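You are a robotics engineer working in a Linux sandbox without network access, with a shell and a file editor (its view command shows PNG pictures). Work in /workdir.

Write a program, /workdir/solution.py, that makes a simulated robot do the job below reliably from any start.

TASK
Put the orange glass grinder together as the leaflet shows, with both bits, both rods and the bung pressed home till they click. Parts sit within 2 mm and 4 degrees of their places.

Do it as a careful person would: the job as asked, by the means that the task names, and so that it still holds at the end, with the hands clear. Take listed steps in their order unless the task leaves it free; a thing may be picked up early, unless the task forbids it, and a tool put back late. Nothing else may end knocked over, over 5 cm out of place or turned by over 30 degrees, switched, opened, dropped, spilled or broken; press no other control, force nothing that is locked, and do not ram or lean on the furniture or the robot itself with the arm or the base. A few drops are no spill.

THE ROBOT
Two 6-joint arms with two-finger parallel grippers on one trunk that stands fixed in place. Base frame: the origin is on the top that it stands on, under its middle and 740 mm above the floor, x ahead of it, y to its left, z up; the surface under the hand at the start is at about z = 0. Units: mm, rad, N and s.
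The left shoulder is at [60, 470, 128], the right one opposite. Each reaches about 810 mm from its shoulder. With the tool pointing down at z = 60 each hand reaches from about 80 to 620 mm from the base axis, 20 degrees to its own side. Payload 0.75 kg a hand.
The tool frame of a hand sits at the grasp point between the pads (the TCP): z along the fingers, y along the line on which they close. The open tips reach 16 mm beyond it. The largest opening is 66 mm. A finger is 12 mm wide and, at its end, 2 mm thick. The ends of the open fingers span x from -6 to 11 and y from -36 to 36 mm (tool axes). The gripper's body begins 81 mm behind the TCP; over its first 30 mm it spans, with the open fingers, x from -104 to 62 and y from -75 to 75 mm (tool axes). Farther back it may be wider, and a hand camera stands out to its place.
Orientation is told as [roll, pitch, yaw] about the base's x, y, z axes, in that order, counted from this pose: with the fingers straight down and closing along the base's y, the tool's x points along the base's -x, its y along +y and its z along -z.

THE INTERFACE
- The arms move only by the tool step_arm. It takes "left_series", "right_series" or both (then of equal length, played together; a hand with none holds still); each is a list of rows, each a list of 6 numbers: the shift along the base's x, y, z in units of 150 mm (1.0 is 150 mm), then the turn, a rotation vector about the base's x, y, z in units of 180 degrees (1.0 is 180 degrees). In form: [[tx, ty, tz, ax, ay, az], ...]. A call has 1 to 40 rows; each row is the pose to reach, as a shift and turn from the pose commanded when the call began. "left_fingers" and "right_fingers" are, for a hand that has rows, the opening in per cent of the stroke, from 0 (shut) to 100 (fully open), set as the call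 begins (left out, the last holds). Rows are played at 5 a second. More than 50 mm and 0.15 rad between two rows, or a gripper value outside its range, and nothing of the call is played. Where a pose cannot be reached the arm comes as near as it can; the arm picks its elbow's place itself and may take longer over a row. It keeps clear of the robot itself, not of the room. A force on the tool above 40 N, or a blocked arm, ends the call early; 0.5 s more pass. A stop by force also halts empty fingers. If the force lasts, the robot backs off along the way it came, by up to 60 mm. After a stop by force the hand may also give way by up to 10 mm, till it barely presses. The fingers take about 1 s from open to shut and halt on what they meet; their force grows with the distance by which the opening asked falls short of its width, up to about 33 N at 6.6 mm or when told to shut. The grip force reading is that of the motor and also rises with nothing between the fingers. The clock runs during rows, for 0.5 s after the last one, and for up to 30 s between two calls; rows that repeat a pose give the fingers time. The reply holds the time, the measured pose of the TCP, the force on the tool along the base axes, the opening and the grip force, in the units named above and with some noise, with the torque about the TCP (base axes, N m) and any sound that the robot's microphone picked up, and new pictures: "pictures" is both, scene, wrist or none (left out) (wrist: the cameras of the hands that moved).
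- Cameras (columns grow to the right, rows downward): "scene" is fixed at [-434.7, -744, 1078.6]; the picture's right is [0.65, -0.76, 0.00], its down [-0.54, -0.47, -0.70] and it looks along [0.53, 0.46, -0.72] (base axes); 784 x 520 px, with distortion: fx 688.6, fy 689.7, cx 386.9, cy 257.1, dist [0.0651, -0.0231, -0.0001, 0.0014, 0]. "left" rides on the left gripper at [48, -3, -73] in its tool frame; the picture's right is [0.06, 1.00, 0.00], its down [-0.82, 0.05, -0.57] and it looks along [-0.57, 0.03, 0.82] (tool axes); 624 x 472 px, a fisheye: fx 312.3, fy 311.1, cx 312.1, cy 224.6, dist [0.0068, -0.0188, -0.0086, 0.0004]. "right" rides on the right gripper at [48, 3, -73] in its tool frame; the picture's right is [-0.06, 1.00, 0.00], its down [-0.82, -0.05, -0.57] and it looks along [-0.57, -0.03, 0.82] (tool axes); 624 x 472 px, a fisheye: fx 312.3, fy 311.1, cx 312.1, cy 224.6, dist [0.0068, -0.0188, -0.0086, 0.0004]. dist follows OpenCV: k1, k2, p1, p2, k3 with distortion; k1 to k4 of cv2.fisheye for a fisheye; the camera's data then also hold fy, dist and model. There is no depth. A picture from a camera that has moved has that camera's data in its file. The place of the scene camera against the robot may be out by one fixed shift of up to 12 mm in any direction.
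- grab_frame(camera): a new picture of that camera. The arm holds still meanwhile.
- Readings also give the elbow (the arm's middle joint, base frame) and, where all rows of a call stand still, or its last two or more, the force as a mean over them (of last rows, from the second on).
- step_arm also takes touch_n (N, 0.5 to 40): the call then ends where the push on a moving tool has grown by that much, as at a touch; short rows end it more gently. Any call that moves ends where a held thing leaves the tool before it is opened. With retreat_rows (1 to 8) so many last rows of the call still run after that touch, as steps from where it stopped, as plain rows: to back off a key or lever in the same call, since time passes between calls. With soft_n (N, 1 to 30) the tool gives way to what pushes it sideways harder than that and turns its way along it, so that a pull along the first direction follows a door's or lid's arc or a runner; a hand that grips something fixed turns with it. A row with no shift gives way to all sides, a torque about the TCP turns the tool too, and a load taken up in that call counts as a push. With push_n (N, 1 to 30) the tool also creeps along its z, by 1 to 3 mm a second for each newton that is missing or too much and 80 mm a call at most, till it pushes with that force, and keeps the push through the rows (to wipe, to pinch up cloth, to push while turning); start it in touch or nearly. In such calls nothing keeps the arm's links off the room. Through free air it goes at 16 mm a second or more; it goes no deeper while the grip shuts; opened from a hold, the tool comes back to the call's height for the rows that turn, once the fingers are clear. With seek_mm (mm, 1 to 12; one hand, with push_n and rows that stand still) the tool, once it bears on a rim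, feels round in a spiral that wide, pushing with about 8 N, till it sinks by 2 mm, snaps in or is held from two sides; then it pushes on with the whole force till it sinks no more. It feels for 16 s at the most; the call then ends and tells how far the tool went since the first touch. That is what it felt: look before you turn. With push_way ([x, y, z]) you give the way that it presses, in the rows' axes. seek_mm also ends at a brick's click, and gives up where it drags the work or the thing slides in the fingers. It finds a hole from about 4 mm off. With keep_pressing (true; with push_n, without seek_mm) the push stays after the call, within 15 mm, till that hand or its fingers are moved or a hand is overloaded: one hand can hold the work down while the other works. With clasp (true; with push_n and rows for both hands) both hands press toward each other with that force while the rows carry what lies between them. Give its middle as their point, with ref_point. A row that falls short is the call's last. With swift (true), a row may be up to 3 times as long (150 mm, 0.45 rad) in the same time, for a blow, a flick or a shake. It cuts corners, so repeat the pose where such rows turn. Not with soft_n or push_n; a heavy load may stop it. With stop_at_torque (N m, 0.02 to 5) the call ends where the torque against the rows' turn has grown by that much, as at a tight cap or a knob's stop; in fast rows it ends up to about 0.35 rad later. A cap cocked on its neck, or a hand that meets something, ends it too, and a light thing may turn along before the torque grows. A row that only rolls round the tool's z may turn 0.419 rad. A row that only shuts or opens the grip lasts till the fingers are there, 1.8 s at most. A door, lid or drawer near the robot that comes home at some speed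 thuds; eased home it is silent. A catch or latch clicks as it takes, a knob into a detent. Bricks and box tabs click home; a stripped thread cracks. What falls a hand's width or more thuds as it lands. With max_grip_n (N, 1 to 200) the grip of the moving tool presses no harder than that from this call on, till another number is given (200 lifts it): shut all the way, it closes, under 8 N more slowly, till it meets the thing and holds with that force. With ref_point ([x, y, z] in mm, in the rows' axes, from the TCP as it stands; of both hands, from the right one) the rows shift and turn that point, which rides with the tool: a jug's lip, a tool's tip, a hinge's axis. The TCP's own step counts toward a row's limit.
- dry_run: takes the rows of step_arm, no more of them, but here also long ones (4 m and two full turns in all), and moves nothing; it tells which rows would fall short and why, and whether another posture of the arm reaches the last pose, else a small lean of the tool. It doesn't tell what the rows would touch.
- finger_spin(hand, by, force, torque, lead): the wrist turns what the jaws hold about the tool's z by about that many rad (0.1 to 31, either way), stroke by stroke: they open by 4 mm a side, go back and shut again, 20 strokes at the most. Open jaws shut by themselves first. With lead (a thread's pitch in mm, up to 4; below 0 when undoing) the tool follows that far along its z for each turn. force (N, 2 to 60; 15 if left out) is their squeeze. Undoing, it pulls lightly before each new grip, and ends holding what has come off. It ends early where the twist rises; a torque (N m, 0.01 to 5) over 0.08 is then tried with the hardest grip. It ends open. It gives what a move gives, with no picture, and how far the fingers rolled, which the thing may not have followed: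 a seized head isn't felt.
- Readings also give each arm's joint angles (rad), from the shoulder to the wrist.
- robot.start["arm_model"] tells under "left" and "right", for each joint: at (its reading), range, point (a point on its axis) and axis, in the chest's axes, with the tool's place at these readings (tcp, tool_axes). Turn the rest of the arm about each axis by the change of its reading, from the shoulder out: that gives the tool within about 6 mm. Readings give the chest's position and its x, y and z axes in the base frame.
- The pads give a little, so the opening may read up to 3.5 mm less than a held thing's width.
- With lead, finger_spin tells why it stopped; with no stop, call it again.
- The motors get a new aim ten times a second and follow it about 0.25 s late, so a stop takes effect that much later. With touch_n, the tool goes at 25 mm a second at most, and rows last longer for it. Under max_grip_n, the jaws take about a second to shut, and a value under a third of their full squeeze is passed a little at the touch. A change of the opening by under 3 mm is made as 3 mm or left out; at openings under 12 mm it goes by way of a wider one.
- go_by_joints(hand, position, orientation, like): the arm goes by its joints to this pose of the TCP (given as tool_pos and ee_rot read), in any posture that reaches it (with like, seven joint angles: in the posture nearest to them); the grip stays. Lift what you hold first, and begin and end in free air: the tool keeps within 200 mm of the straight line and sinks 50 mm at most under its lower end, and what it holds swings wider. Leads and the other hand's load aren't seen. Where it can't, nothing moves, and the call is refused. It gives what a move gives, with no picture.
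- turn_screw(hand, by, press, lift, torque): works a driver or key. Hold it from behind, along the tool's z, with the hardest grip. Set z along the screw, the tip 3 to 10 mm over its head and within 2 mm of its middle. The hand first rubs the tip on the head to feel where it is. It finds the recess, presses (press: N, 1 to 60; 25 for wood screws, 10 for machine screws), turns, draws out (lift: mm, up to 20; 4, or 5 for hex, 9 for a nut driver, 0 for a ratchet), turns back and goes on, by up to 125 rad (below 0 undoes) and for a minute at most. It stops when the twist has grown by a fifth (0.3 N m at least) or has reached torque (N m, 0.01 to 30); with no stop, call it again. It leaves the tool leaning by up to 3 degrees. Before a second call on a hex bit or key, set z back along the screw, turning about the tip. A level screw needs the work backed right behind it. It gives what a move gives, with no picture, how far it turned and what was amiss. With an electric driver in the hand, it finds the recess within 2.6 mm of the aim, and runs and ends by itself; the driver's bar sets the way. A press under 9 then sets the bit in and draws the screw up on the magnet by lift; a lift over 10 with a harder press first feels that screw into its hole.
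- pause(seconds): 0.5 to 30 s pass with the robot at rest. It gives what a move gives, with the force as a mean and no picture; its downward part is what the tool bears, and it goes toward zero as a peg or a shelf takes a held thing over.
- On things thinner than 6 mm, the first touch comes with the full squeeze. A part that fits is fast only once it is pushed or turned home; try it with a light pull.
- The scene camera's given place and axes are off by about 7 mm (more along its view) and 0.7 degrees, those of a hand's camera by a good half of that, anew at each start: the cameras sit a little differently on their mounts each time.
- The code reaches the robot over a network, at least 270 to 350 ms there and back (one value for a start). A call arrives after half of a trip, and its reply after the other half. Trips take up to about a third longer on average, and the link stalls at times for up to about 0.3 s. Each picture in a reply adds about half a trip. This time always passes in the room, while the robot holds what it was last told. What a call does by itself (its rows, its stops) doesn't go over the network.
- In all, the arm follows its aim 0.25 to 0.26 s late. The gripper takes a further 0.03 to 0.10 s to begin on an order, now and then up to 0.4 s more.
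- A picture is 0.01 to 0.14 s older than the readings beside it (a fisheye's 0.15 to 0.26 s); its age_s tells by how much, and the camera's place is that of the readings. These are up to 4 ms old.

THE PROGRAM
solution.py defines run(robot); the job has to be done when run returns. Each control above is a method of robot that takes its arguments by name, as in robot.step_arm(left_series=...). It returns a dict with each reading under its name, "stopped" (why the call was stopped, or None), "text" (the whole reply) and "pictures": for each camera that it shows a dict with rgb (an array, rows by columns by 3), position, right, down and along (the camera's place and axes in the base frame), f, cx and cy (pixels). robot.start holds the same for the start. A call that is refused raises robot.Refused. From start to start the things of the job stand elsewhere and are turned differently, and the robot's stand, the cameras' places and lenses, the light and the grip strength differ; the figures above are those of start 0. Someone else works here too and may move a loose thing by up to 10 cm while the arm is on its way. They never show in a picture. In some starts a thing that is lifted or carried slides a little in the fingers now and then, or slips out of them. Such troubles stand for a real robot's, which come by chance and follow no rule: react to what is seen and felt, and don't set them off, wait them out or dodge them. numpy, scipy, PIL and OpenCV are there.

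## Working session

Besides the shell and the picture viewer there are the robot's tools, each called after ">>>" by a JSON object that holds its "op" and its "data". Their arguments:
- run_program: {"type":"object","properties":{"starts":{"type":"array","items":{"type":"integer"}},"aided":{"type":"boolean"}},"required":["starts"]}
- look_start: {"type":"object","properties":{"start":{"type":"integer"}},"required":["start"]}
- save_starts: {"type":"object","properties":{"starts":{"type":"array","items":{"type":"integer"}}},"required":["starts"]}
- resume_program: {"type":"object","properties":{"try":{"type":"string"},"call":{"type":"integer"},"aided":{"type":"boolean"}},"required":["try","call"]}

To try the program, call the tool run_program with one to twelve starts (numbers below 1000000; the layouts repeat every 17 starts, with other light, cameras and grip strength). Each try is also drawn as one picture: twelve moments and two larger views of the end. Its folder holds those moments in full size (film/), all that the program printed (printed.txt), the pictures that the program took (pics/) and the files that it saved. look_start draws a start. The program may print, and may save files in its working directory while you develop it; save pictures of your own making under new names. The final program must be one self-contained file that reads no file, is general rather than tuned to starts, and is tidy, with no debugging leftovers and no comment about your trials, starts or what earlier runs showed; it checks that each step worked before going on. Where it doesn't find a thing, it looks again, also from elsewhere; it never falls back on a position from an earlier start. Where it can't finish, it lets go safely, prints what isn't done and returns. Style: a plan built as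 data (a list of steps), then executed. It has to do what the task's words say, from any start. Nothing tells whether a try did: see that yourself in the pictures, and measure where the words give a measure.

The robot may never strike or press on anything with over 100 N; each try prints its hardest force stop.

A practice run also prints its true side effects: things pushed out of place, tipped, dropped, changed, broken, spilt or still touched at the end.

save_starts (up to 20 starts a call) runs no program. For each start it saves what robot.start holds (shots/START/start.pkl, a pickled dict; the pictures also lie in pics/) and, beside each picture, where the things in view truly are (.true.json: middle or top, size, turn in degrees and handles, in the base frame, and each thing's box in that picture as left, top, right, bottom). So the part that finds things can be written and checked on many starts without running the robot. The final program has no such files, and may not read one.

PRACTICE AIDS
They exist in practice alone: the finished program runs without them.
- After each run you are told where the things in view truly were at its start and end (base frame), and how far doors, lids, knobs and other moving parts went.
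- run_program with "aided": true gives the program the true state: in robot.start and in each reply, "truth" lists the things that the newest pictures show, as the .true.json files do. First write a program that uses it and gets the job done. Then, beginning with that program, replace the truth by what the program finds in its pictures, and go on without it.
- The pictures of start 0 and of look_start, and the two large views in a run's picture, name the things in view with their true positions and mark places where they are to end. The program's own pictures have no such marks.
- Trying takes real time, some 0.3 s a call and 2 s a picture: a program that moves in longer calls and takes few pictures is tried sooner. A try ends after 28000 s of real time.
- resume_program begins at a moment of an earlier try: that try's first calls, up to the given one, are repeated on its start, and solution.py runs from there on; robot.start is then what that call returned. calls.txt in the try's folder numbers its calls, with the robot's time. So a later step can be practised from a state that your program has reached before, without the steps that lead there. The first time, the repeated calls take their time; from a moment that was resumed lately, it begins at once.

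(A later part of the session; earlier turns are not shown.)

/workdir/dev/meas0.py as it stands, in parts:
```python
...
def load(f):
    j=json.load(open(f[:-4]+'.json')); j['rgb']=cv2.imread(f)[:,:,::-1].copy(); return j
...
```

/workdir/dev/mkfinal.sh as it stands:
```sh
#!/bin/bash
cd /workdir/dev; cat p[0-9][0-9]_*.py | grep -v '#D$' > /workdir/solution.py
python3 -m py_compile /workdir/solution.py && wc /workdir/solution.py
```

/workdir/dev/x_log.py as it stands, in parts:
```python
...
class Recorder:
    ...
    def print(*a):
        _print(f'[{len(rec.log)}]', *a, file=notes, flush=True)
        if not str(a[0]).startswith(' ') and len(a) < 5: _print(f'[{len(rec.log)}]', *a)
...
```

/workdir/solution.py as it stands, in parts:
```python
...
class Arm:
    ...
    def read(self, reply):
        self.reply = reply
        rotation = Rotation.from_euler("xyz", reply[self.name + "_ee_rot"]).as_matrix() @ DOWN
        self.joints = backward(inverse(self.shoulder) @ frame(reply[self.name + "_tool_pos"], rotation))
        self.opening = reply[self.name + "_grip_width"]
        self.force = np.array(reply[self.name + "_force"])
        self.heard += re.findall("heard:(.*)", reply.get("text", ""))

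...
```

```bash
cd /workdir/dev; cat sv.py t_on.py cl.py core.py zm.py; tail -12 /workdir/runs/040_start2/printed.txt; tail -12 /workdir/runs/040_start6/printed.txt
```

```text
"""sv.py RUN FIRST LAST [scale] : contact sheet of the looks between two call numbers"""
from core import *
import sys
L=pickle.load(open(f'/workdir/runs/{sys.argv[1]}/log.pkl','rb')); a,b=int(sys.argv[2]),int(sys.argv[3]); sc=float(sys.argv[4]) if len(sys.argv)>4 else 1
ims=[]
for v in L['views']:
    if a<=v['call']<=b:
        im=cv2.imdecode(L['log'][v['call']-1][2]['pictures'][v['hand']]['rgb'],1)[:,:,::-1]
        im=cv2.resize(cv2.convertScaleAbs(im,alpha=1.4),None,fx=sc,fy=sc,interpolation=cv2.INTER_CUBIC if sc>1 else cv2.INTER_AREA)
        for n in v['notes']:
            if n['px'] is not None:
                for p,m in zip(n['px'],n['merit']):
                    q=(p+.5)*sc-.5; cv2.circle(im,(int(q[0]*8),int(q[1]*8)),int(5+2*sc),((0,255,0) if n['ok'] else (0,255,255)) if m>.3 else (255,0,255),-1,cv2.LINE_AA,3)
        cv2.putText(im,str(v['call']),(5,22),0,.7,(255,255,255),2)
        if len(sys.argv)>5: im=im[:int(330*sc),int(112*sc):int(512*sc)]; cv2.putText(im,str(v['call']),(5,22),0,.7,(255,255,255),2)
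        ims.append(im)
        print(v['call'],v['hand'][0],*[f"{n['name']}{'' if n['ok'] else '!!'} {n['score']:.2f} {n['agreement']:.2f} s{n['support']:.0f} x{n['surprise']:.0f} |" for n in v['notes']])
cv2.imwrite('/workdir/tmp/a.png',grid_(ims,max(1,min(len(ims),int(1950/ims[0].shape[1])))))
"""t_on.py RUN NAME FIRST LAST: blobs and sights of a thing in logged views"""
from core import *
import sys
run,name,a,z=sys.argv[1],sys.argv[2],int(sys.argv[3]),int(sys.argv[4]); kind=KINDS[name]; ims=[]
log=pickle.load(open(f'/workdir/runs/{run}/log.pkl','rb'))['log']; truth={i+1:e[2].get('truth') for i,e in enumerate(log) if a<=i+1<=z}; del log
for v,p,W in logged_views(run,lambda v:a<=v['call']<=z):
    b=Belief([])
    for n,T in W.items():
        if n!=name and n not in HANDS: b.place(n,T,None,spread(1,1,1.5,.3,.3,.3) if 'camera' in n else spread(.3,.3,.3,.1,.1,.1))
    view=View(b,v['hand'],p); cam=W[v['hand']+' camera']
    tr=[t for t in truth[v['call']] or [] if TRUE.get(t['name'],'rod' if 'rod' in t['name'] else 'shield') in name and (t['tilt']>20 or 'rod' not in name)]
    if not tr: continue
    P=apply(inverse(cam),tr[0]['centre']); px=p.project(P[None])[0]
    if not p.shows(px[None])[0]: continue
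    print(v['call'],'dist',round(np.linalg.norm(P)),tr[0]['centre'],tr[0]['tilt'],'px',px.round()); fits=[]
    for ray,h in view.blobs(kind,[name]):
        s=view.examine(name,ray,h,[name]); off=angle_between(ray,P)*np.linalg.norm(P)
        fits+=[s.fit] if s.fit else []
        print('    off',round(off),'h',np.round(h),f"{s.score:.2f}x{s.agreement:.2f} s{s.support:.0f} sh{s.share:.2f}",s.good,round(s.guess[2,2],2), [(n,round(view.examine(n,ray,h,[name]).worth,2)) for n in KINDS if n!=name and KINDS[n].colours is kind.colours is YELLOWS] if s.good else '')
    half=max(30,kind.size.max()*312/np.linalg.norm(P)*1.3)
    im=crop(draw(p,fits,4,1.0),px*4,half*4,400); m=(np.max([p.likeness(c) for c in kind.colours],0)>.5).astype(np.uint8)*255
    cv2.putText(im,str(v['call']),(5,22),0,.7,(255,255,255),2); ims+=[im,crop(cv2.cvtColor(m,cv2.COLOR_GRAY2BGR),px,half,400)]
cv2.imwrite('/workdir/tmp/a.png',grid_(ims[:24],6))
"""cl.py RUN FIRST LAST [THING]: calls with readings"""
from core import *
import sys
L=pickle.load(open(f'/workdir/runs/{sys.argv[1]}/log.pkl','rb')); a,b=int(sys.argv[2]),int(sys.argv[3])
for i,(n,k,r) in enumerate(L['log'],1):
    if a<=i<=b:
        if n=='grab_frame':
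            tr={TRUE.get(t['name'],t['name']):t for t in r.get('truth',[])}
            print(i,'look',*[f"{m} {tr[m]['centre']} {tr[m]['yaw']}/{tr[m]['tilt']}" for m in sys.argv[4:] if m in tr]); continue
        h=k.get('hand') or ('left' if 'left_series' in k else 'right'); s=np.array(k.get(h+'_series',[[0]*6]))
        print(i,n[:4],h[0],len(s),(s[-1,:3]*150).round(1),'f',k.get(h+'_fingers'),'pos',r[h+'_tool_pos'],'F',r[h+'_force'],'w',r[h+'_grip_width'],r['stopped'] or '',re.findall('heard:.*',r['text']))
import glob,json,pickle,os
_d=os.path.dirname(os.path.abspath(__file__))
for _f in sorted(glob.glob(_d+'/p[0-9][0-9]_*.py')): exec(compile(open(_f).read(),_f,'exec'))
from scipy.optimize import least_squares
np.set_printoptions(precision=2,suppress=True,linewidth=200)
R0=np.diag([-1.,1,-1])
def loadpic(f):
    j=json.load(open(f[:-4]+'.json')); j['rgb']=cv2.imread(f)[:,:,::-1].copy(); return j
def toolT(r,h): return frame(r[h+'_tool_pos'],Rotation.from_euler('xyz',r[h+'_ee_rot']).as_matrix()@R0)
def grid_(ims,n):
    ims=list(ims)
    while len(ims)%n: ims.append(ims[0]*0)
    return np.vstack([np.hstack(ims[i:i+n]) for i in range(0,len(ims),n)])
def draw(pic,fits,sc=2,alpha=1.4):
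    im=cv2.resize(cv2.convertScaleAbs(pic.rgb[:,:,::-1],alpha=alpha),None,fx=sc,fy=sc,interpolation=cv2.INTER_CUBIC)
    for f in fits:
        if not hasattr(f,'each'): continue
        px=pic.project(apply(f.pose,f.outline.points))
        for p,m in zip(px,f.each):
            q=(p+.5)*sc-.5
            cv2.circle(im,(int(q[0]*8),int(q[1]*8)),8,(0,255,0) if m>.3 else (255,0,255),-1,cv2.LINE_AA,3)
    return im
def gn(res,v,iters=3,h=1e-4,c=2.0):
    v=np.array(v,float)
    for _ in range(iters):
        r=res(v); J=np.array([(res(v+h*e)-r)/h for e in np.eye(len(v))]).T
        for k in range(3):
            rr=r if k==0 else r+J@d
            w=1/(1+(rr/c)**2) if c else np.ones(len(r))
            H=(J.T*w)@J; d=-np.linalg.solve(H,J.T@(w*r))
        v=v+d
    return v,res(v),np.linalg.inv(H)

def loadlog(d):
    L=pickle.load(open(f'/workdir/runs/{d}/log.pkl','rb'))
    for e in L['log']:
        if 'pic' in e: e['pic']['rgb']=cv2.imdecode(e['pic']['rgb'],1)
    return L
def crop(im,px,half,size=240):
    M=np.array([[size/2/half,0,size/2-px[0]*size/2/half],[0,size/2/half,size/2-px[1]*size/2/half]])
    return cv2.warpAffine(im,M,(size,size),flags=cv2.INTER_CUBIC)
class Done(BaseException): pass
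class Replay:
    class Refused(Exception): pass
    def __init__(s,run,upto=10**9):
        s.L=pickle.load(open(f'/workdir/runs/{run}/log.pkl','rb')); s.start=s.unpack(s.L['start']); s.log=[]; s.upto=upto; s.strict=True
    def unpack(s,r): return {**r,'pictures':{k:{**d,'rgb':cv2.imdecode(d['rgb'],1)} for k,d in r['pictures'].items()}}
    def __getattr__(s,name):
        def call(**k):
            if len(s.log)>=min(s.upto,len(s.L['log'])): raise Done()
            n,k0,r=s.L['log'][len(s.log)]
            if n!=name or set(k)!=set(k0):
                print('diverged at',len(s.log)+1,name,n); raise Done()
            s.log.append(0); return s.unpack(r)
        return call
def relook(run,rig=None,upto=10**9):
    """yields (call, rig, hand) for each picture of a run, with the arms' readings kept up"""
    R=Replay(run); rig=Rig(R)
    for i,(n,k,r) in enumerate(R.L['log']):
        if i>=upto: break
        if n=='grab_frame':
            R.log=[0]*i; yield i+1,rig,k['camera']
        else:
            a=rig.arms[k.get('hand') or ('left' if 'left_series' in k else 'right')]; a.read(r); rig.belief.track(a)
def logged_views(run,pick):
    """yields (view record, picture, where) for logged looks for which pick(record) holds"""
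    L=pickle.load(open(f'/workdir/runs/{run}/log.pkl','rb')); table={h:[] for h in HANDS}; opening={h:66 for h in HANDS}; views={v['call']:v for v in L['views']}
    for i,(n,k,r) in enumerate(L['log'],1):
        for h in HANDS: opening[h]=r.get(h+'_grip_width',opening[h])
        if i in views:
            v=views[i]; h=v['hand']
            if len(table[h])<4 or (v['notes'] and pick(v)):
                d=r['pictures'][h]; d={**d,'rgb':cv2.imdecode(d['rgb'],1)}
                if len(table[h])<4:
                    rgb=d['rgb'].astype(float).reshape(-1,3)[::7]; table[h].append(rgb[(rgb[:,1]>1.2*rgb[:,0]+3)&(rgb[:,2]>1.15*rgb[:,0])])
                if v['notes'] and pick(v):
                    p=Picture(d,COLOURS['table'][:3]/np.median(np.vstack(table[h]),0)); W=v['notes'][-1]['where']
                    mask_fingers(p,inverse(W[h])@W[h+' camera'],next(g.width for g in GRIPS if g.name==v['held']) if v['held'] else opening[h])
                    yield v,p,W
TRUE={'grinder motor base':'base','grinder water pan':'pan','grinder work grid':'grid','wick sponge':'sponge','large grinding bit':'large bit','small grinding bit':'small bit','filler bung':'bung','draining stand':'stand','grinder leaflet':'leaflet'}
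def layouts():
    out=[]
    for l in open('/workdir/tmp/truth.txt'):
        if l[0]!=' ': out.append({}); continue
        m=re.match(r' +([a-z ]+) (\(.*\)) (\[.*\]) (\S+) (\S+)',l)
        if m[1] in TRUE: out[-1][TRUE[m[1]]]=(eval(m[2]),float(m[4]),float(m[5]))
    return out
def fake_rig(k):
    class R: start=pickle.load(open(f'/workdir/shots/{k}/start.pkl','rb'))
    rig=Rig(R); b=rig.belief
    for n,(c,yaw,tilt) in layouts()[k].items():
        rest=KINDS[n].rests[0 if not tilt else 1 if tilt<60 else 2]
        T=frame(rotation=turn(EZ*yaw*DEG))@rest
        if n=='leaflet': T=frame((c[0],c[1],0))@T@frame(); T[:2,3]-=apply(frame(rotation=turn(EZ*yaw*DEG)),(0,90,0))[:2]
        else: T[:2,3]+=np.array(c[:2])-apply(T,KINDS[n].middle)[:2]
        b.place(n,T,None,spread(1,1,1,1,1,1))
    for n,s in ON_STAND.items(): b.place(n,frame(s),'stand',spread(1,1,1,1,1,1))
    for a in rig.arms.values(): a.joints=PARKED.copy(); b.track(a)
    return rig
def case_view(k,drop=()):
    p=Picture({**k['data'],'rgb':cv2.imdecode(k['data']['rgb'],1)},k['gain']); p.clear=cv2.imdecode(k['clear'],0)
    b=Belief([])
    for n,T in k['W'].items():
        if n not in drop and n not in HANDS: b.place(n,T,None,spread(1,1,1.5,.3,.3,.3) if 'camera' in n else spread(.3,.3,.3,.1,.1,.1))
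    return View(b,k['hand'],p)
"""zm.py THING HALF RUN:CALL... : enlarged crops round a thing with the fitted edge points"""
from core import *
import sys
name,half=sys.argv[1],float(sys.argv[2]); ims=[]; cache={}
for a in sys.argv[3:]:
    run,c=a.split(':'); c=int(c)
    if run not in cache: cache={run:pickle.load(open(f'/workdir/runs/{run}/log.pkl','rb'))}
    L=cache[run]; v=[v for v in L['views'] if v['call']==c][0]; n=[n for n in v['notes'] if n['name']==name][-1]
    im=cv2.convertScaleAbs(cv2.imdecode(L['log'][c-1][2]['pictures'][v['hand']]['rgb'],1)[:,:,::-1],alpha=1.5)
    mid=(n['px'].min(0)+n['px'].max(0))/2; S=620; k=S/2/half; im=crop(im,mid,half,S)
    for p,m in zip(n['px'],n['merit']):
        q=(p-mid)*k+S/2; cv2.circle(im,(int(q[0]*8),int(q[1]*8)),12,(0,255,0) if m>.3 else (255,0,255),-1,cv2.LINE_AA,3)
    cv2.putText(im,a,(5,22),0,.6,(255,255,255),2); ims.append(im)
cv2.imwrite('/workdir/tmp/a.png',grid_(ims,3))
[254] sponge: let fall
[330] large bit: DROPPED at [ 1. 67.  0.]
[333] large bit: let fall
[423] small bit: DROPPED at [ 1. 37.  0.]
[426] small bit: let fall
[448] small bit: can't get a close look at the small bit
[465] small bit: can't get a close look at the small bit
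[467] small bit: no way to take hold of it
[490] small bit: no way to take hold of it
[512] small bit: can't get a close look at the small bit
[532] small bit: can't get a close look at the small bit
[533] not done: small bit, first rod, second rod, shield
[471] sponge: let fall
[551] large bit: DROPPED at [ 2. 63.  1.]
[554] large bit: let fall
[814] second rod: DROPPED at [ 4. 67.  1.]
[817] second rod: let fall
[823] second rod: no way to take hold of it
[825] second rod: no way to take hold of it
[827] second rod: no way to take hold of it
[829] second rod: no way to take hold of it
[831] second rod: no way to take hold of it
[833] second rod: no way to take hold of it
[834] not done: second rod, shield
```

```bash
cd /workdir/dev; export OMP_NUM_THREADS=1; python3 sv.py 040_start8 918 935 0.75; python3 cl.py 040_start8 916 935 'guard rod' 2>&1 | cut -c1-220 | head -40
```

```text
919 l stand 0.73 0.98 s178 x10 | first rod 0.80 0.51 s58 x1 |
927 r grid 0.87 0.70 s356 x1 | stand 0.82 0.99 s87 x15 | first rod!! 0.18 0.46 s11 x-1 | first rod!! 0.18 0.46 s11 x-1 | base 0.59 0.73 s642 x1 | first rod!! 0.19 0.47 s11 x-1 | first rod!! 0.19 0.47 s11 x-1 |
929 r base 0.76 0.75 s107 x1 | grid 0.75 0.92 s108 x3 | stand 0.85 1.00 s76 x12 | first rod!! 0.30 0.54 s15 x-1 | first rod 0.53 0.69 s15 x10 |
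931 r grid 0.83 0.59 s317 x2 | stand 0.83 1.00 s59 x7 | first rod!! 0.20 0.57 s6 x-1 |
934 l base 0.72 0.73 s136 x1 | grid 0.79 0.75 s209 x5 | stand 0.84 1.00 s90 x8 | first rod!! 0.34 0.58 s11 x-1 | first rod!! 0.34 0.58 s11 x-1 | base 0.61 0.72 s458 x1 | first rod!! 0.34 0.57 s11 x-1 | first rod!! 0.34 0.57 s11 x-1 |
916 step l 2 [-0.5 -0.8 -0. ] f None pos [462.2, 284.2, 46.3] F [-0.9, 0.4, 3.3] w 25.2  []
917 step l 8 [0. 0. 0.] f 0.0 pos [462.1, 284.1, 46.0] F [0.9, 0.2, 4.8] w 8.6  []
918 step l 14 [-1.2 -1.2 84.6] f None pos [458.7, 281.7, 113.0] F [-0.1, 0.8, -7.0] w 8.6  []
919 look
920 step l 15 [-151.  -200.7   38.9] f None pos [309.8, 83.5, 168.1] F [-3.7, 5.7, -0.3] w 8.6  []
921 step l 3 [0. 0. 0.] f 20.454545454545453 pos [310.1, 83.6, 168.2] F [-0.4, 2.0, -0.8] w 13.7  []
922 step l 3 [0. 0. 0.] f 36.36363636363636 pos [309.7, 82.8, 168.3] F [1.8, -4.0, 3.3] w 23.7  []
923 step l 7 [0. 0. 0.] f 0.0 pos [310.3, 83.0, 168.2] F [-1.4, 2.6, -1.2] w 0.0  []
924 step l 3 [0. 0. 0.] f None pos [310.3, 83.0, 168.3] F [-1.0, 2.5, -1.4] w 0.0  []
925 step l 18 [-26.8 390.5 153.7] f None pos [290.4, 469.3, 322.5] F [5.5, -0.9, 4.4] w 0.0  []
926 step r 23 [  10.5  508.8 -128.9] f 100.0 pos [298.7, 36.8, 192.6] F [-8.4, -17.1, -6.9] w 65.9  []
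927 look
928 step r 15 [-73.9  13.7  36.6] f 100.0 pos [223.3, 55.9, 211.6] F [2.9, 9.9, 0.6] w 65.9  []
929 look
930 step r 12 [100.   22.5 -55.2] f 37.878787878787875 pos [320.9, 73.9, 171.4] F [-9.6, -17.2, -5.9] w 27.1  []
931 look
932 step r 24 [ -39.8 -545.8  145.4] f None pos [289.3, -470.5, 322.1] F [6.5, 1.6, 5.3] w 24.1  []
933 step l 21 [  -8.1 -403.7 -134.6] f 100.0 pos [275.0, 72.9, 184.8] F [-3.5, 10.8, -3.3] w 65.9  []
934 look
935 step l 29 [78.  75.2 52.4] f 100.0 pos [356.9, 139.3, 226.9] F [10.3, -9.0, 5.3] w 65.9  []
```

View /workdir/tmp/a.png

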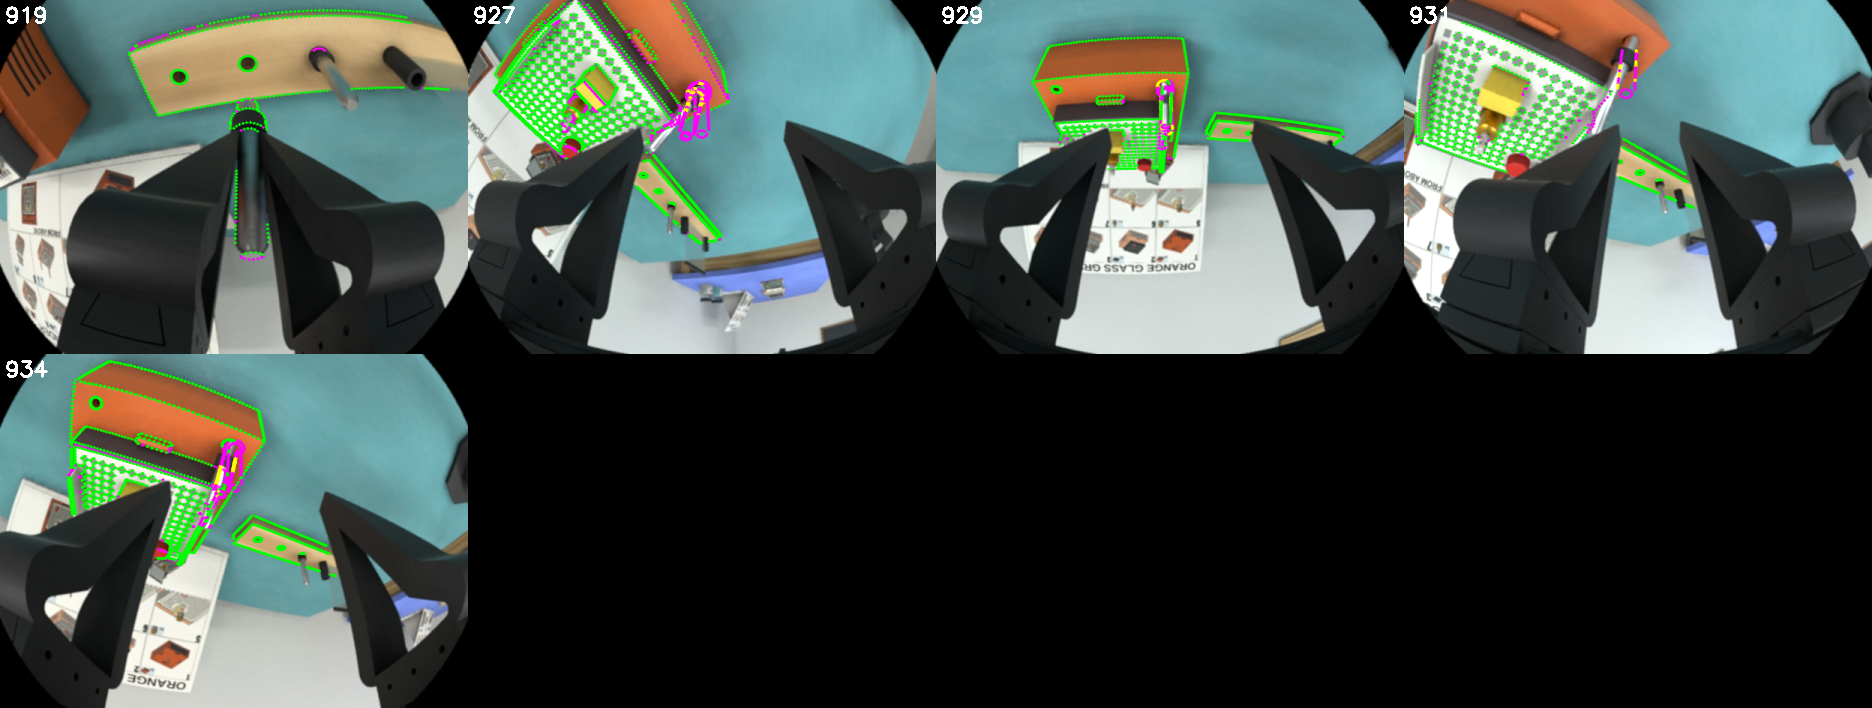

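```bash
cd /workdir/dev; export OMP_NUM_THREADS=1; cat > t_tr.py <<'E'
from core import *
import sys
L=pickle.load(open(f'/workdir/runs/{sys.argv[1]}/log.pkl','rb')); a=int(sys.argv[2])
for t in L['log'][a-1][2]['truth']: print(t['name'],t['centre'],t['yaw'],t['tilt'],t.get('size'))
E
python3 t_tr.py 040_start8 929; echo; python3 sv.py 040_start2 426 470 0.6 | cut -c1-250; cp /workdir/tmp/a.png /workdir/tmp/b.png;  python3 sv.py 040_start6 817 826 0.75| cut -c1-250
```

```text
grinder motor base [398.0, 33.0, 63.0] 98.0 0 [170.0, 190.0, 126.0]
grinder water pan [413.0, 35.0, 85.0] 98.0 0 [136.0, 136.0, 26.0]
grinder work grid [413.0, 35.0, 103.0] 98.0 0 [129.0, 129.0, 23.0]
wick sponge [376.0, 30.0, 99.0] 98.0 0 [26.0, 13.0, 46.0]
splash shield [450.0, 452.0, 69.0] -87.0 0 [138.0, 18.0, 102.0]
large grinding bit [393.0, 32.0, 105.0] 74.0 0 [19.0, 19.0, 22.0]
small grinding bit [393.0, 32.0, 131.0] 98.0 3 [14.0, 14.0, 29.0]
filler bung [447.0, 76.0, 101.0] 58.0 0 [22.0, 22.0, 19.0]
shield rod [457.0, 332.0, 42.0] -87.0 0 [16.0, 16.0, 75.0]
shield rod [333.0, 84.0, 99.0] -148.0 41 [16.0, 16.0, 75.0]
draining stand [455.0, 372.0, 16.0] -87.0 0 [340.0, 60.0, 32.0]
grinder leaflet [652.0, 22.0, 133.0] -87.0 0 [420.0, 193.0, 265.0]

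431 l grid 0.88 0.83 s423 x0 | stand 0.84 1.00 s89 x1 | small bit!! 0.23 0.14 s11 x-1 | small bit!! 0.23 0.14 s11 x-1 | base 0.67 0.81 s809 x3 | small bit!! 0.23 0.14 s11 x-1 |
433 l grid 0.85 0.85 s447 x5 | small bit!! 0.36 0.25 s14 x-1 | small bit!! 0.36 0.25 s14 x-1 | base 0.59 0.88 s742 x0 | small bit!! 0.36 0.24 s14 x-1 | small bit!! 0.36 0.24 s14 x-1 |
435 l base 0.61 0.67 s92 x7 | grid 0.76 0.90 s205 x2 | pan 0.59 0.61 s124 x2 | stand 0.86 1.00 s58 x4 | small bit!! 0.24 0.12 s6 x-1 | small bit!! 0.24 0.12 s6 x-1 | base 0.58 0.75 s468 x2 | small bit!! 0.24 0.17 s7 x-1 | small bit!! 0.24 0.17 s7 x-1
438 l grid 0.64 0.82 s65 x1 | stand 0.77 0.92 s118 x4 |
440 r base 0.72 0.84 s79 x11 | grid 0.86 0.93 s153 x6 |
442 l base 0.57 0.90 s65 x7 | grid 0.76 0.81 s107 x1 | stand 0.67 1.00 s70 x0 | small bit 0.47 0.89 s7 x1 |
446 l base 0.66 0.68 s135 x8 | grid 0.74 0.91 s238 x3 | pan 0.56 0.53 s124 x9 | small bit!! 0.24 0.45 s9 x-1 |
448 l base 0.67 0.70 s118 x2 | grid 0.71 0.85 s169 x2 |
451 r base 0.74 0.71 s109 x4 | grid 0.84 0.82 s303 x6 |
454 r base 0.73 0.91 s111 x3 | grid 0.84 0.85 s442 x2 |
456 r base 0.66 0.82 s108 x2 | grid 0.90 0.83 s382 x6 | pan 0.70 0.50 s184 x8 |
459 l grid 0.72 0.89 s101 x0 | stand 0.78 0.93 s83 x2 | small bit 0.46 0.65 s6 x0 |
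463 r base 0.61 0.89 s104 x2 | grid 0.85 0.82 s417 x1 |
465 r base 0.66 0.86 s108 x3 | grid 0.87 0.91 s437 x2 | stand 0.80 0.97 s55 x1 |
467 r base 0.64 0.82 s95 x1 | grid 0.87 0.88 s406 x2 | small bit 0.50 0.74 s20 x7 |
470 r base 0.74 0.88 s125 x2 | grid 0.85 0.84 s444 x2 |
821 r grid 0.88 0.89 s297 x1 | stand 0.82 1.00 s114 x34 | second rod!! 0.06 0.05 s3 x-1 | base 0.47 0.77 s469 x5 | second rod!! 0.10 0.05 s6 x-1 | second rod!! 0.10 0.05 s6 x-1 | second rod 0.67 0.78 s15 x0 |
823 r stand 0.81 0.96 s56 x11 | second rod 0.68 0.86 s25 x0 |
825 r second rod 0.72 0.83 s32 x2 |
```

View /workdir/tmp/b.png

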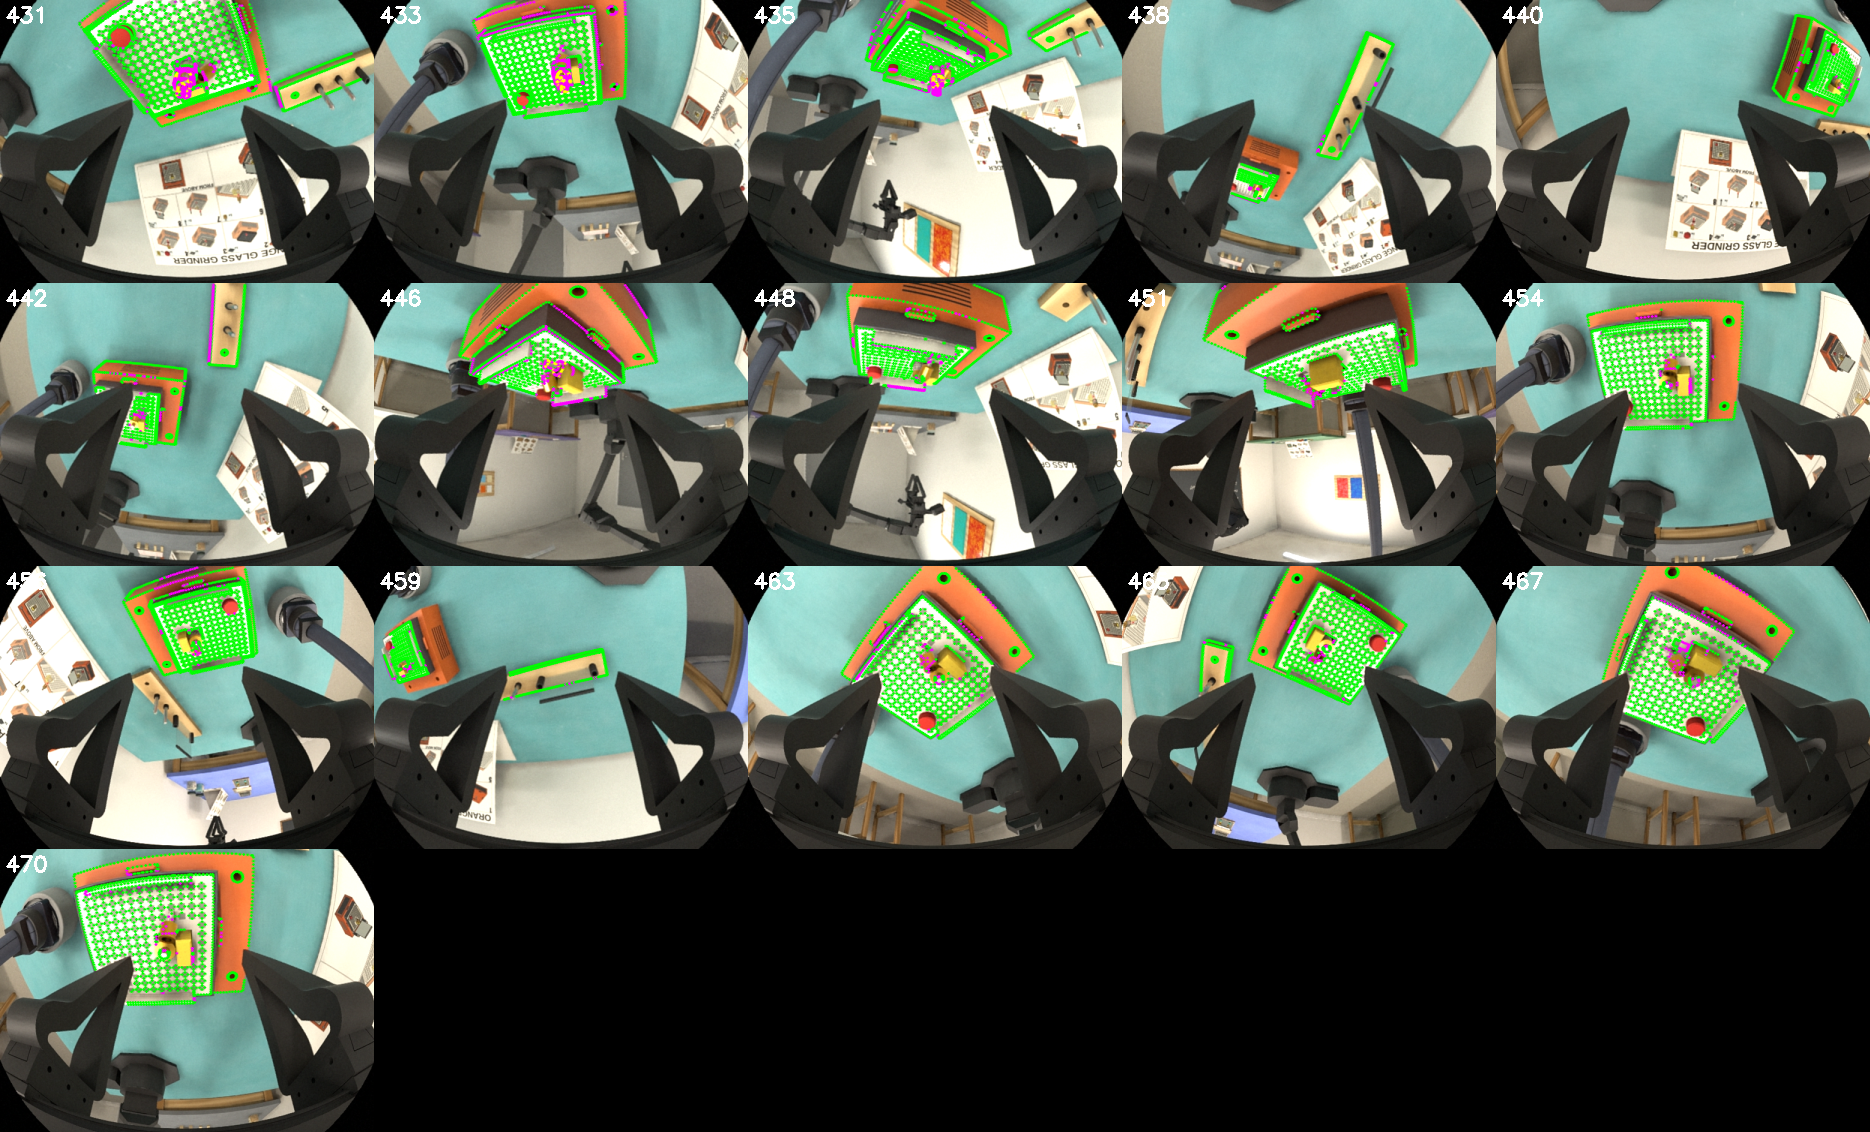

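View /workdir/tmp/a.png

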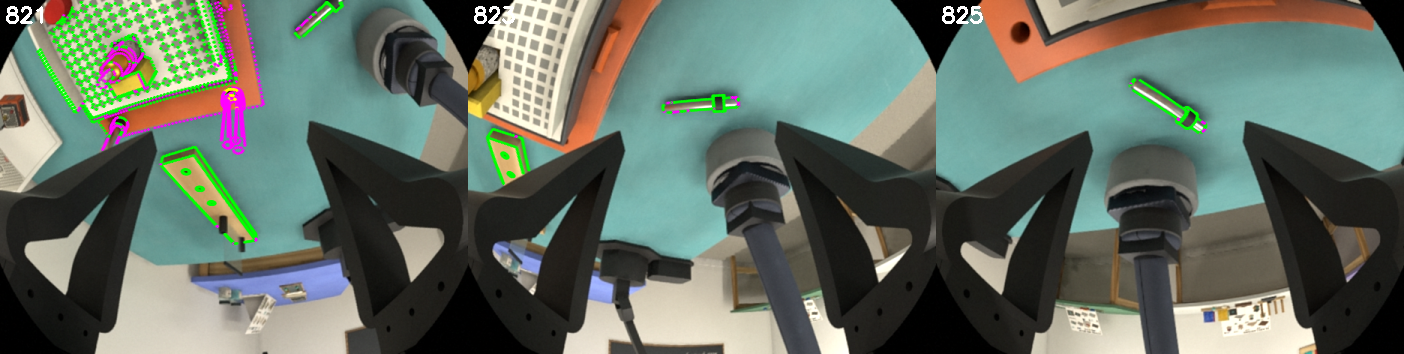

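```bash
cd /workdir/dev; cat ed.py; ./mkfinal.sh; python3 -m pyflakes /workdir/solution.py 2>&1 | head; awk 'length>130{n++} length>140{m++} END{print n,m}' /workdir/solution.py; python3 - <<'E'
import re,ast
s=open('/workdir/solution.py').read()
t=ast.parse(s)
names=set()
for n in ast.walk(t):
    if isinstance(n,(ast.FunctionDef,ast.ClassDef)): names.add(n.name)
    if isinstance(n,ast.Name) and isinstance(n.ctx,ast.Store): names.add(n.id)
    if isinstance(n,ast.Attribute) and isinstance(n.ctx,ast.Store): names.add(n.attr)
    if isinstance(n,ast.arg): names.add(n.arg)
for n in sorted(names):
    c=len(re.findall(r'\b'+n+r'\b',s))
    if c<2: print('unused',n)
E
awk 'length>130{print FILENAME":"FNR": "length}' p??_*.py | wc -l; cat an_end.py an_xy.py
```

```text
def sub(f,a,b):
    s=open(f).read(); assert s.count(a)==1,(f,a,s.count(a)); open(f,'w').write(s.replace(a,b))
def between(f,a,b,new):
    s=open(f).read(); i=s.index(a); j=s.index(b,i+1) if b else len(s); open(f,'w').write(s[:i]+new+s[j:])
  2262  14694 115434 /workdir/solution.py
python3.13: No module named pyflakes
24 5
unused run
28
"""an_end.py RUNPREFIX... : the true end state of each part, and its tilt when it snapped"""
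from core import *
import glob,sys
for d in sorted(sum((glob.glob(f'/workdir/runs/{p}*') for p in sys.argv[1:]),[])):
    L=pickle.load(open(d+'/log.pkl','rb'))
    tr=[r['truth'] for n,k,r in L['log'] if r.get('truth')]
    end=tr[-1]; base=[t for t in end if 'base' in t['name']][0]
    out=[]
    for t in end:
        if not any(x in t['name'] for x in ('base','leaflet','stand')):
            c=turn(-EZ*base['yaw']*DEG)@(np.array(t['centre'])-base['centre'])
            out.append(f"{TRUE.get(t['name'],t['name']).split()[-2 if 'bit' in t['name'] else -1][:5]} {t['centre'][2]:.0f}/{t['tilt']}")
    sn=[[t['tilt'] for t in r['truth'] if 'small' in t['name']] for n,k,r in L['log'] if 'snap' in r.get('text','') and r.get('truth')]
    print(d[14:],len(L['log']),' '.join(out),'small at snaps',sum(sn,[]))
"""an_xy.py RUNPREFIX... : true end offsets from the nominal places on the base"""
from core import *
import glob,sys
NOM={'pan':(0,-15),'grid':(0,-15),'bung':(36,-55),'sponge':(0,22.5),'large bit':(0,5),'small bit':(0,5),'shield':(0,78)}
for d in sorted(sum((glob.glob(f'/workdir/runs/{p}*') for p in sys.argv[1:]),[])):
    L=pickle.load(open(d+'/log.pkl','rb'))
    end=[r['truth'] for n,k,r in L['log'] if r.get('truth')][-1]; tr={TRUE.get(t['name'],t['name']):t for t in end}
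    if 'base' not in tr: continue
    base=tr['base']; out=[]
    for n,p in NOM.items():
        if n in tr:
            c=turn(-EZ*base['yaw']*DEG)@(np.array(tr[n]['centre'])-base['centre'])
            out.append(f"{n[:5]} {c[0]-p[0]:4.1f},{c[1]-p[1]:4.1f}"+(f"/{(tr[n]['yaw']-base['yaw']+90)%180-90:.0f}" if n in('pan','grid','sponge') else ''))
    print(d[14:],' '.join(out))
```

```bash
cd /workdir/dev; mkdir -p old40; cp p??_*.py old40/; awk 'length>125 && !/#D$/{print FILENAME":"FNR": "$0}' p??_*.py
```

```text
p10_shape.py:149:         near = np.flatnonzero(middle @ middle - np.maximum(rays @ middle, 0) ** 2 < np.sum((high - low + 2 - 2 * shrink) ** 2) / 4)
p15_parts.py:154:         self.turns = np.array([frame(rotation=turn(EZ * a)) for a in np.linspace(0, 2 * np.pi, repeats or 24, endpoint=False)])
p20_picture.py:13:         self.clear = np.pad(np.hypot(u - self.centre[0], v - self.centre[1])[3:-3, 3:-3] < 0.98 * self.focal[0], 3).astype(np.uint8)
p20_picture.py:37:         return np.clip(pixels[..., 1] + 0.5, 0, rows - 1).astype(int), np.clip(pixels[..., 0] + 0.5, 0, columns - 1).astype(int)
p20_picture.py:50:             miss = np.square(miss @ np.float32([[redder, 0, 2], [-redder, yellower, 2], [0, -yellower, 2]])) @ np.ones(3, np.float32)
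p20_picture.py:104:         self.weight = trust[index] * np.minimum(1, length / 4) * np.clip(self.size / 0.4, 0.3, 1) * np.where(mirrored, 0.4, 1)
p20_picture.py:203:             draws[len(best):] += scatter * rng.standard_normal((len(draws) - len(best), 6)) * rng.random((len(draws) - len(best), 1))
p20_picture.py:260:             draws = np.vstack([best, np.repeat(best, 18, 0) + scatter * rng.standard_normal((108, 6)) * rng.random((108, 1))])
p30_hand.py:17:         for a, b, start, end, n, inward in ((TIP_NEAR, TIP_FAR, 0.2, 0.8, 5, side * EY), (TIP_NEAR, BACK, 0.08, 0.8, 30, -EX),
p40_arm.py:104:                 self.read(self.robot.go_by_joints(hand=self.name, position=T[:3, 3].tolist(), like=list(self.reply[self.name + "_joint angles"]),
p40_arm.py:105:                                                   orientation=Rotation.from_matrix(T[:3, :3] @ DOWN).as_euler("xyz").tolist()))
p50_belief.py:20:             self.place(arm.name + " joints", np.eye(4), arm.name + " foot", np.diag(np.square(np.array([1.2, 0.7, 0.7, 3, 1.8, 2]) * DEG)))
p50_belief.py:54:         depth = cast_all([(KINDS[name].shape, frame(-eye) @ self.where(name)) for name in self.things() if name not in but], rays)[0]
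p50_belief.py:128:         return backward(inverse(self.pose[hand + " foot"]) @ tools @ inverse(self.pose[hand])) - self.errors[hand + " joints"]
p55_view.py:29:             while shape.period and self.fit.support > 40 and self.fit.score < 0.76:  # a pattern nearly fits one period aside, too
p55_view.py:30:                 beside = [fit(self.fit.pose @ frame(shape.period * way), spread(1, 1, 1, 1, 1, 1)) for way in (EX, -EX, EY, -EY)]
p55_view.py:41:         self.good |= not vague and self.support > 10 and self.score > (0.34 if parent in HANDS else 0.44 if parent and reach < 20 else 0.52)
p55_view.py:53:         things = [(KINDS[name].shape, self.belief.where(name, self.camera)) for name in self.belief.things() if name not in but]
p55_view.py:62:         return Sight(self, KINDS[name].shape, T, covariance + self.blur(name) + slack, self.bodies([name]), self.belief.parent[name])
p55_view.py:91:         """Rays to spots of the thing's colours that nothing known accounts for, with the heights of what may lie under them."""
p55_view.py:179:                 sights.append(self.attempt(KINDS["leaflet"].shape, guess, A @ lying(T, 8, 8) @ A.T + spread(1, 1, 1, 1, 0.3, 0.3), ["leaflet"]))
p55_view.py:183:         """Looks all over the picture for the thing, and tells whether it was found. Spots that might be it are kept as hints."""
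p55_view.py:196:         sights = [s for s in sights if s.good and s.worth > 0.28 and s.score > 0.44 and (name == "leaflet" or s.share > 0.6 and s.distance < 620)]
p55_view.py:209:         """Covariances of how the thing may have moved unseen, a little and a lot; in the fingers it slides down and swivels."""
p55_view.py:218:         return [A @ (spread(mm, 0.3, mm, 0.7, degrees, 0.7) + 16 * np.outer(down, down)) @ A.T for mm, degrees in ((1, 2), (2.5, 9))]
p60_room.py:67:         for (reach, height, lean), a in itertools.product(((300, 300, 0), (200, 300, 0), (420, 330, 15), (200, 380, 5)), (0, 0.1)):
p60_room.py:68:             yield [start + a * up, *[np.r_[q[0], over(0, reach, height, lean)[1:5], q[5]] for q in (start, goal)], goal + a * up]
p70_rig.py:5: LOOKOUTS = [(40, 200, 0), (55, 400, 0), (95, 200, 0), (10, 400, 0), (35, 350, 20), (-15, 200, 0), (75, 330, 0)]  # waist, reach, lean
p70_rig.py:50:         balls = [(*p, 55) for p in np.linspace(elbow, wrist, 5)] + [(*apply(T, (-20, 0, -125)), 115), (*apply(T, (0, 0, -35)), 62)]
p70_rig.py:116:         if np.any((path < LOW) | (path > HIGH)) or np.abs(np.diff(np.vstack([self.arms[hand].joints, path]), axis=0)).max() > 0.4:
p70_rig.py:221:         """Joint angles with a free view of the thing, or of the spot where it might be; near to some and unlike those used."""
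p70_rig.py:254:         """Takes a close look at the thing, from near these joint angles; if it is no longer there, looks for it from elsewhere."""
p75_grips.py:16:                                                          @ turn(EY * tilt * DEG) @ DOWN) @ inverse(PAD) for spot, heading, tilt in ways])
p75_grips.py:17:         self.cost = np.array([spot[3] + 0.8 * ((tilt - best_tilt) / 45) ** 2 + 0.02 * bool(best_tilt) * max(0, tilt + 8) for spot, _, tilt in ways])
p75_grips.py:52:         near, far = (np.min([room.clearance(q, spheres[part]) for q in stages], 0) for part in (spheres[:, 2] > -10, spheres[:, 2] <= -10))
p75_grips.py:57:         cost[able] += 0.1 * np.maximum(0, 3.5 - near) ** 2 + 0.04 * np.maximum(0, 5 - far) ** 2 + 3 * np.maximum(0, 0.5 - np.minimum(near, far))
p75_grips.py:72:     """The ways to take the thing at that pose, as (hand, grips, tools, costs, best turns); with no pose, the way it is held now."""
p75_grips.py:81:             found.append((hand, grips, grips.tools[able], (costs + grips.cost - 0.3 * (hand == favoured))[able], turns[able]))
p75_grips.py:110:         for yaw in np.arange(0, 360, 45) if rest[2, 2] < 0.9 else np.arange(0, 360 / kind.repeats, 30) if kind.repeats else [0]:
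p75_grips.py:123:             onward = 3 * (1 - pose[2, 2]) if seat is None else min(20, best_carry(rig, holds(rig, name, pose, rise), seat, rise).cost)
p75_grips.py:133:                       for x, y, z, yaw in itertools.product((160, 240, 320), (-160, -80, 0, 80, 160), (130, 200), range(0, 360, 20))])
p80_job.py:191:         """In touch, the arm may have bent, the part may have swivelled in the fingers, and a loose thing under it may have slid."""
p80_job.py:193:         if self.part.clicks and sideways < 9 and height < -6:  # it can't sink below its seat, so the fingers have slid down it
```

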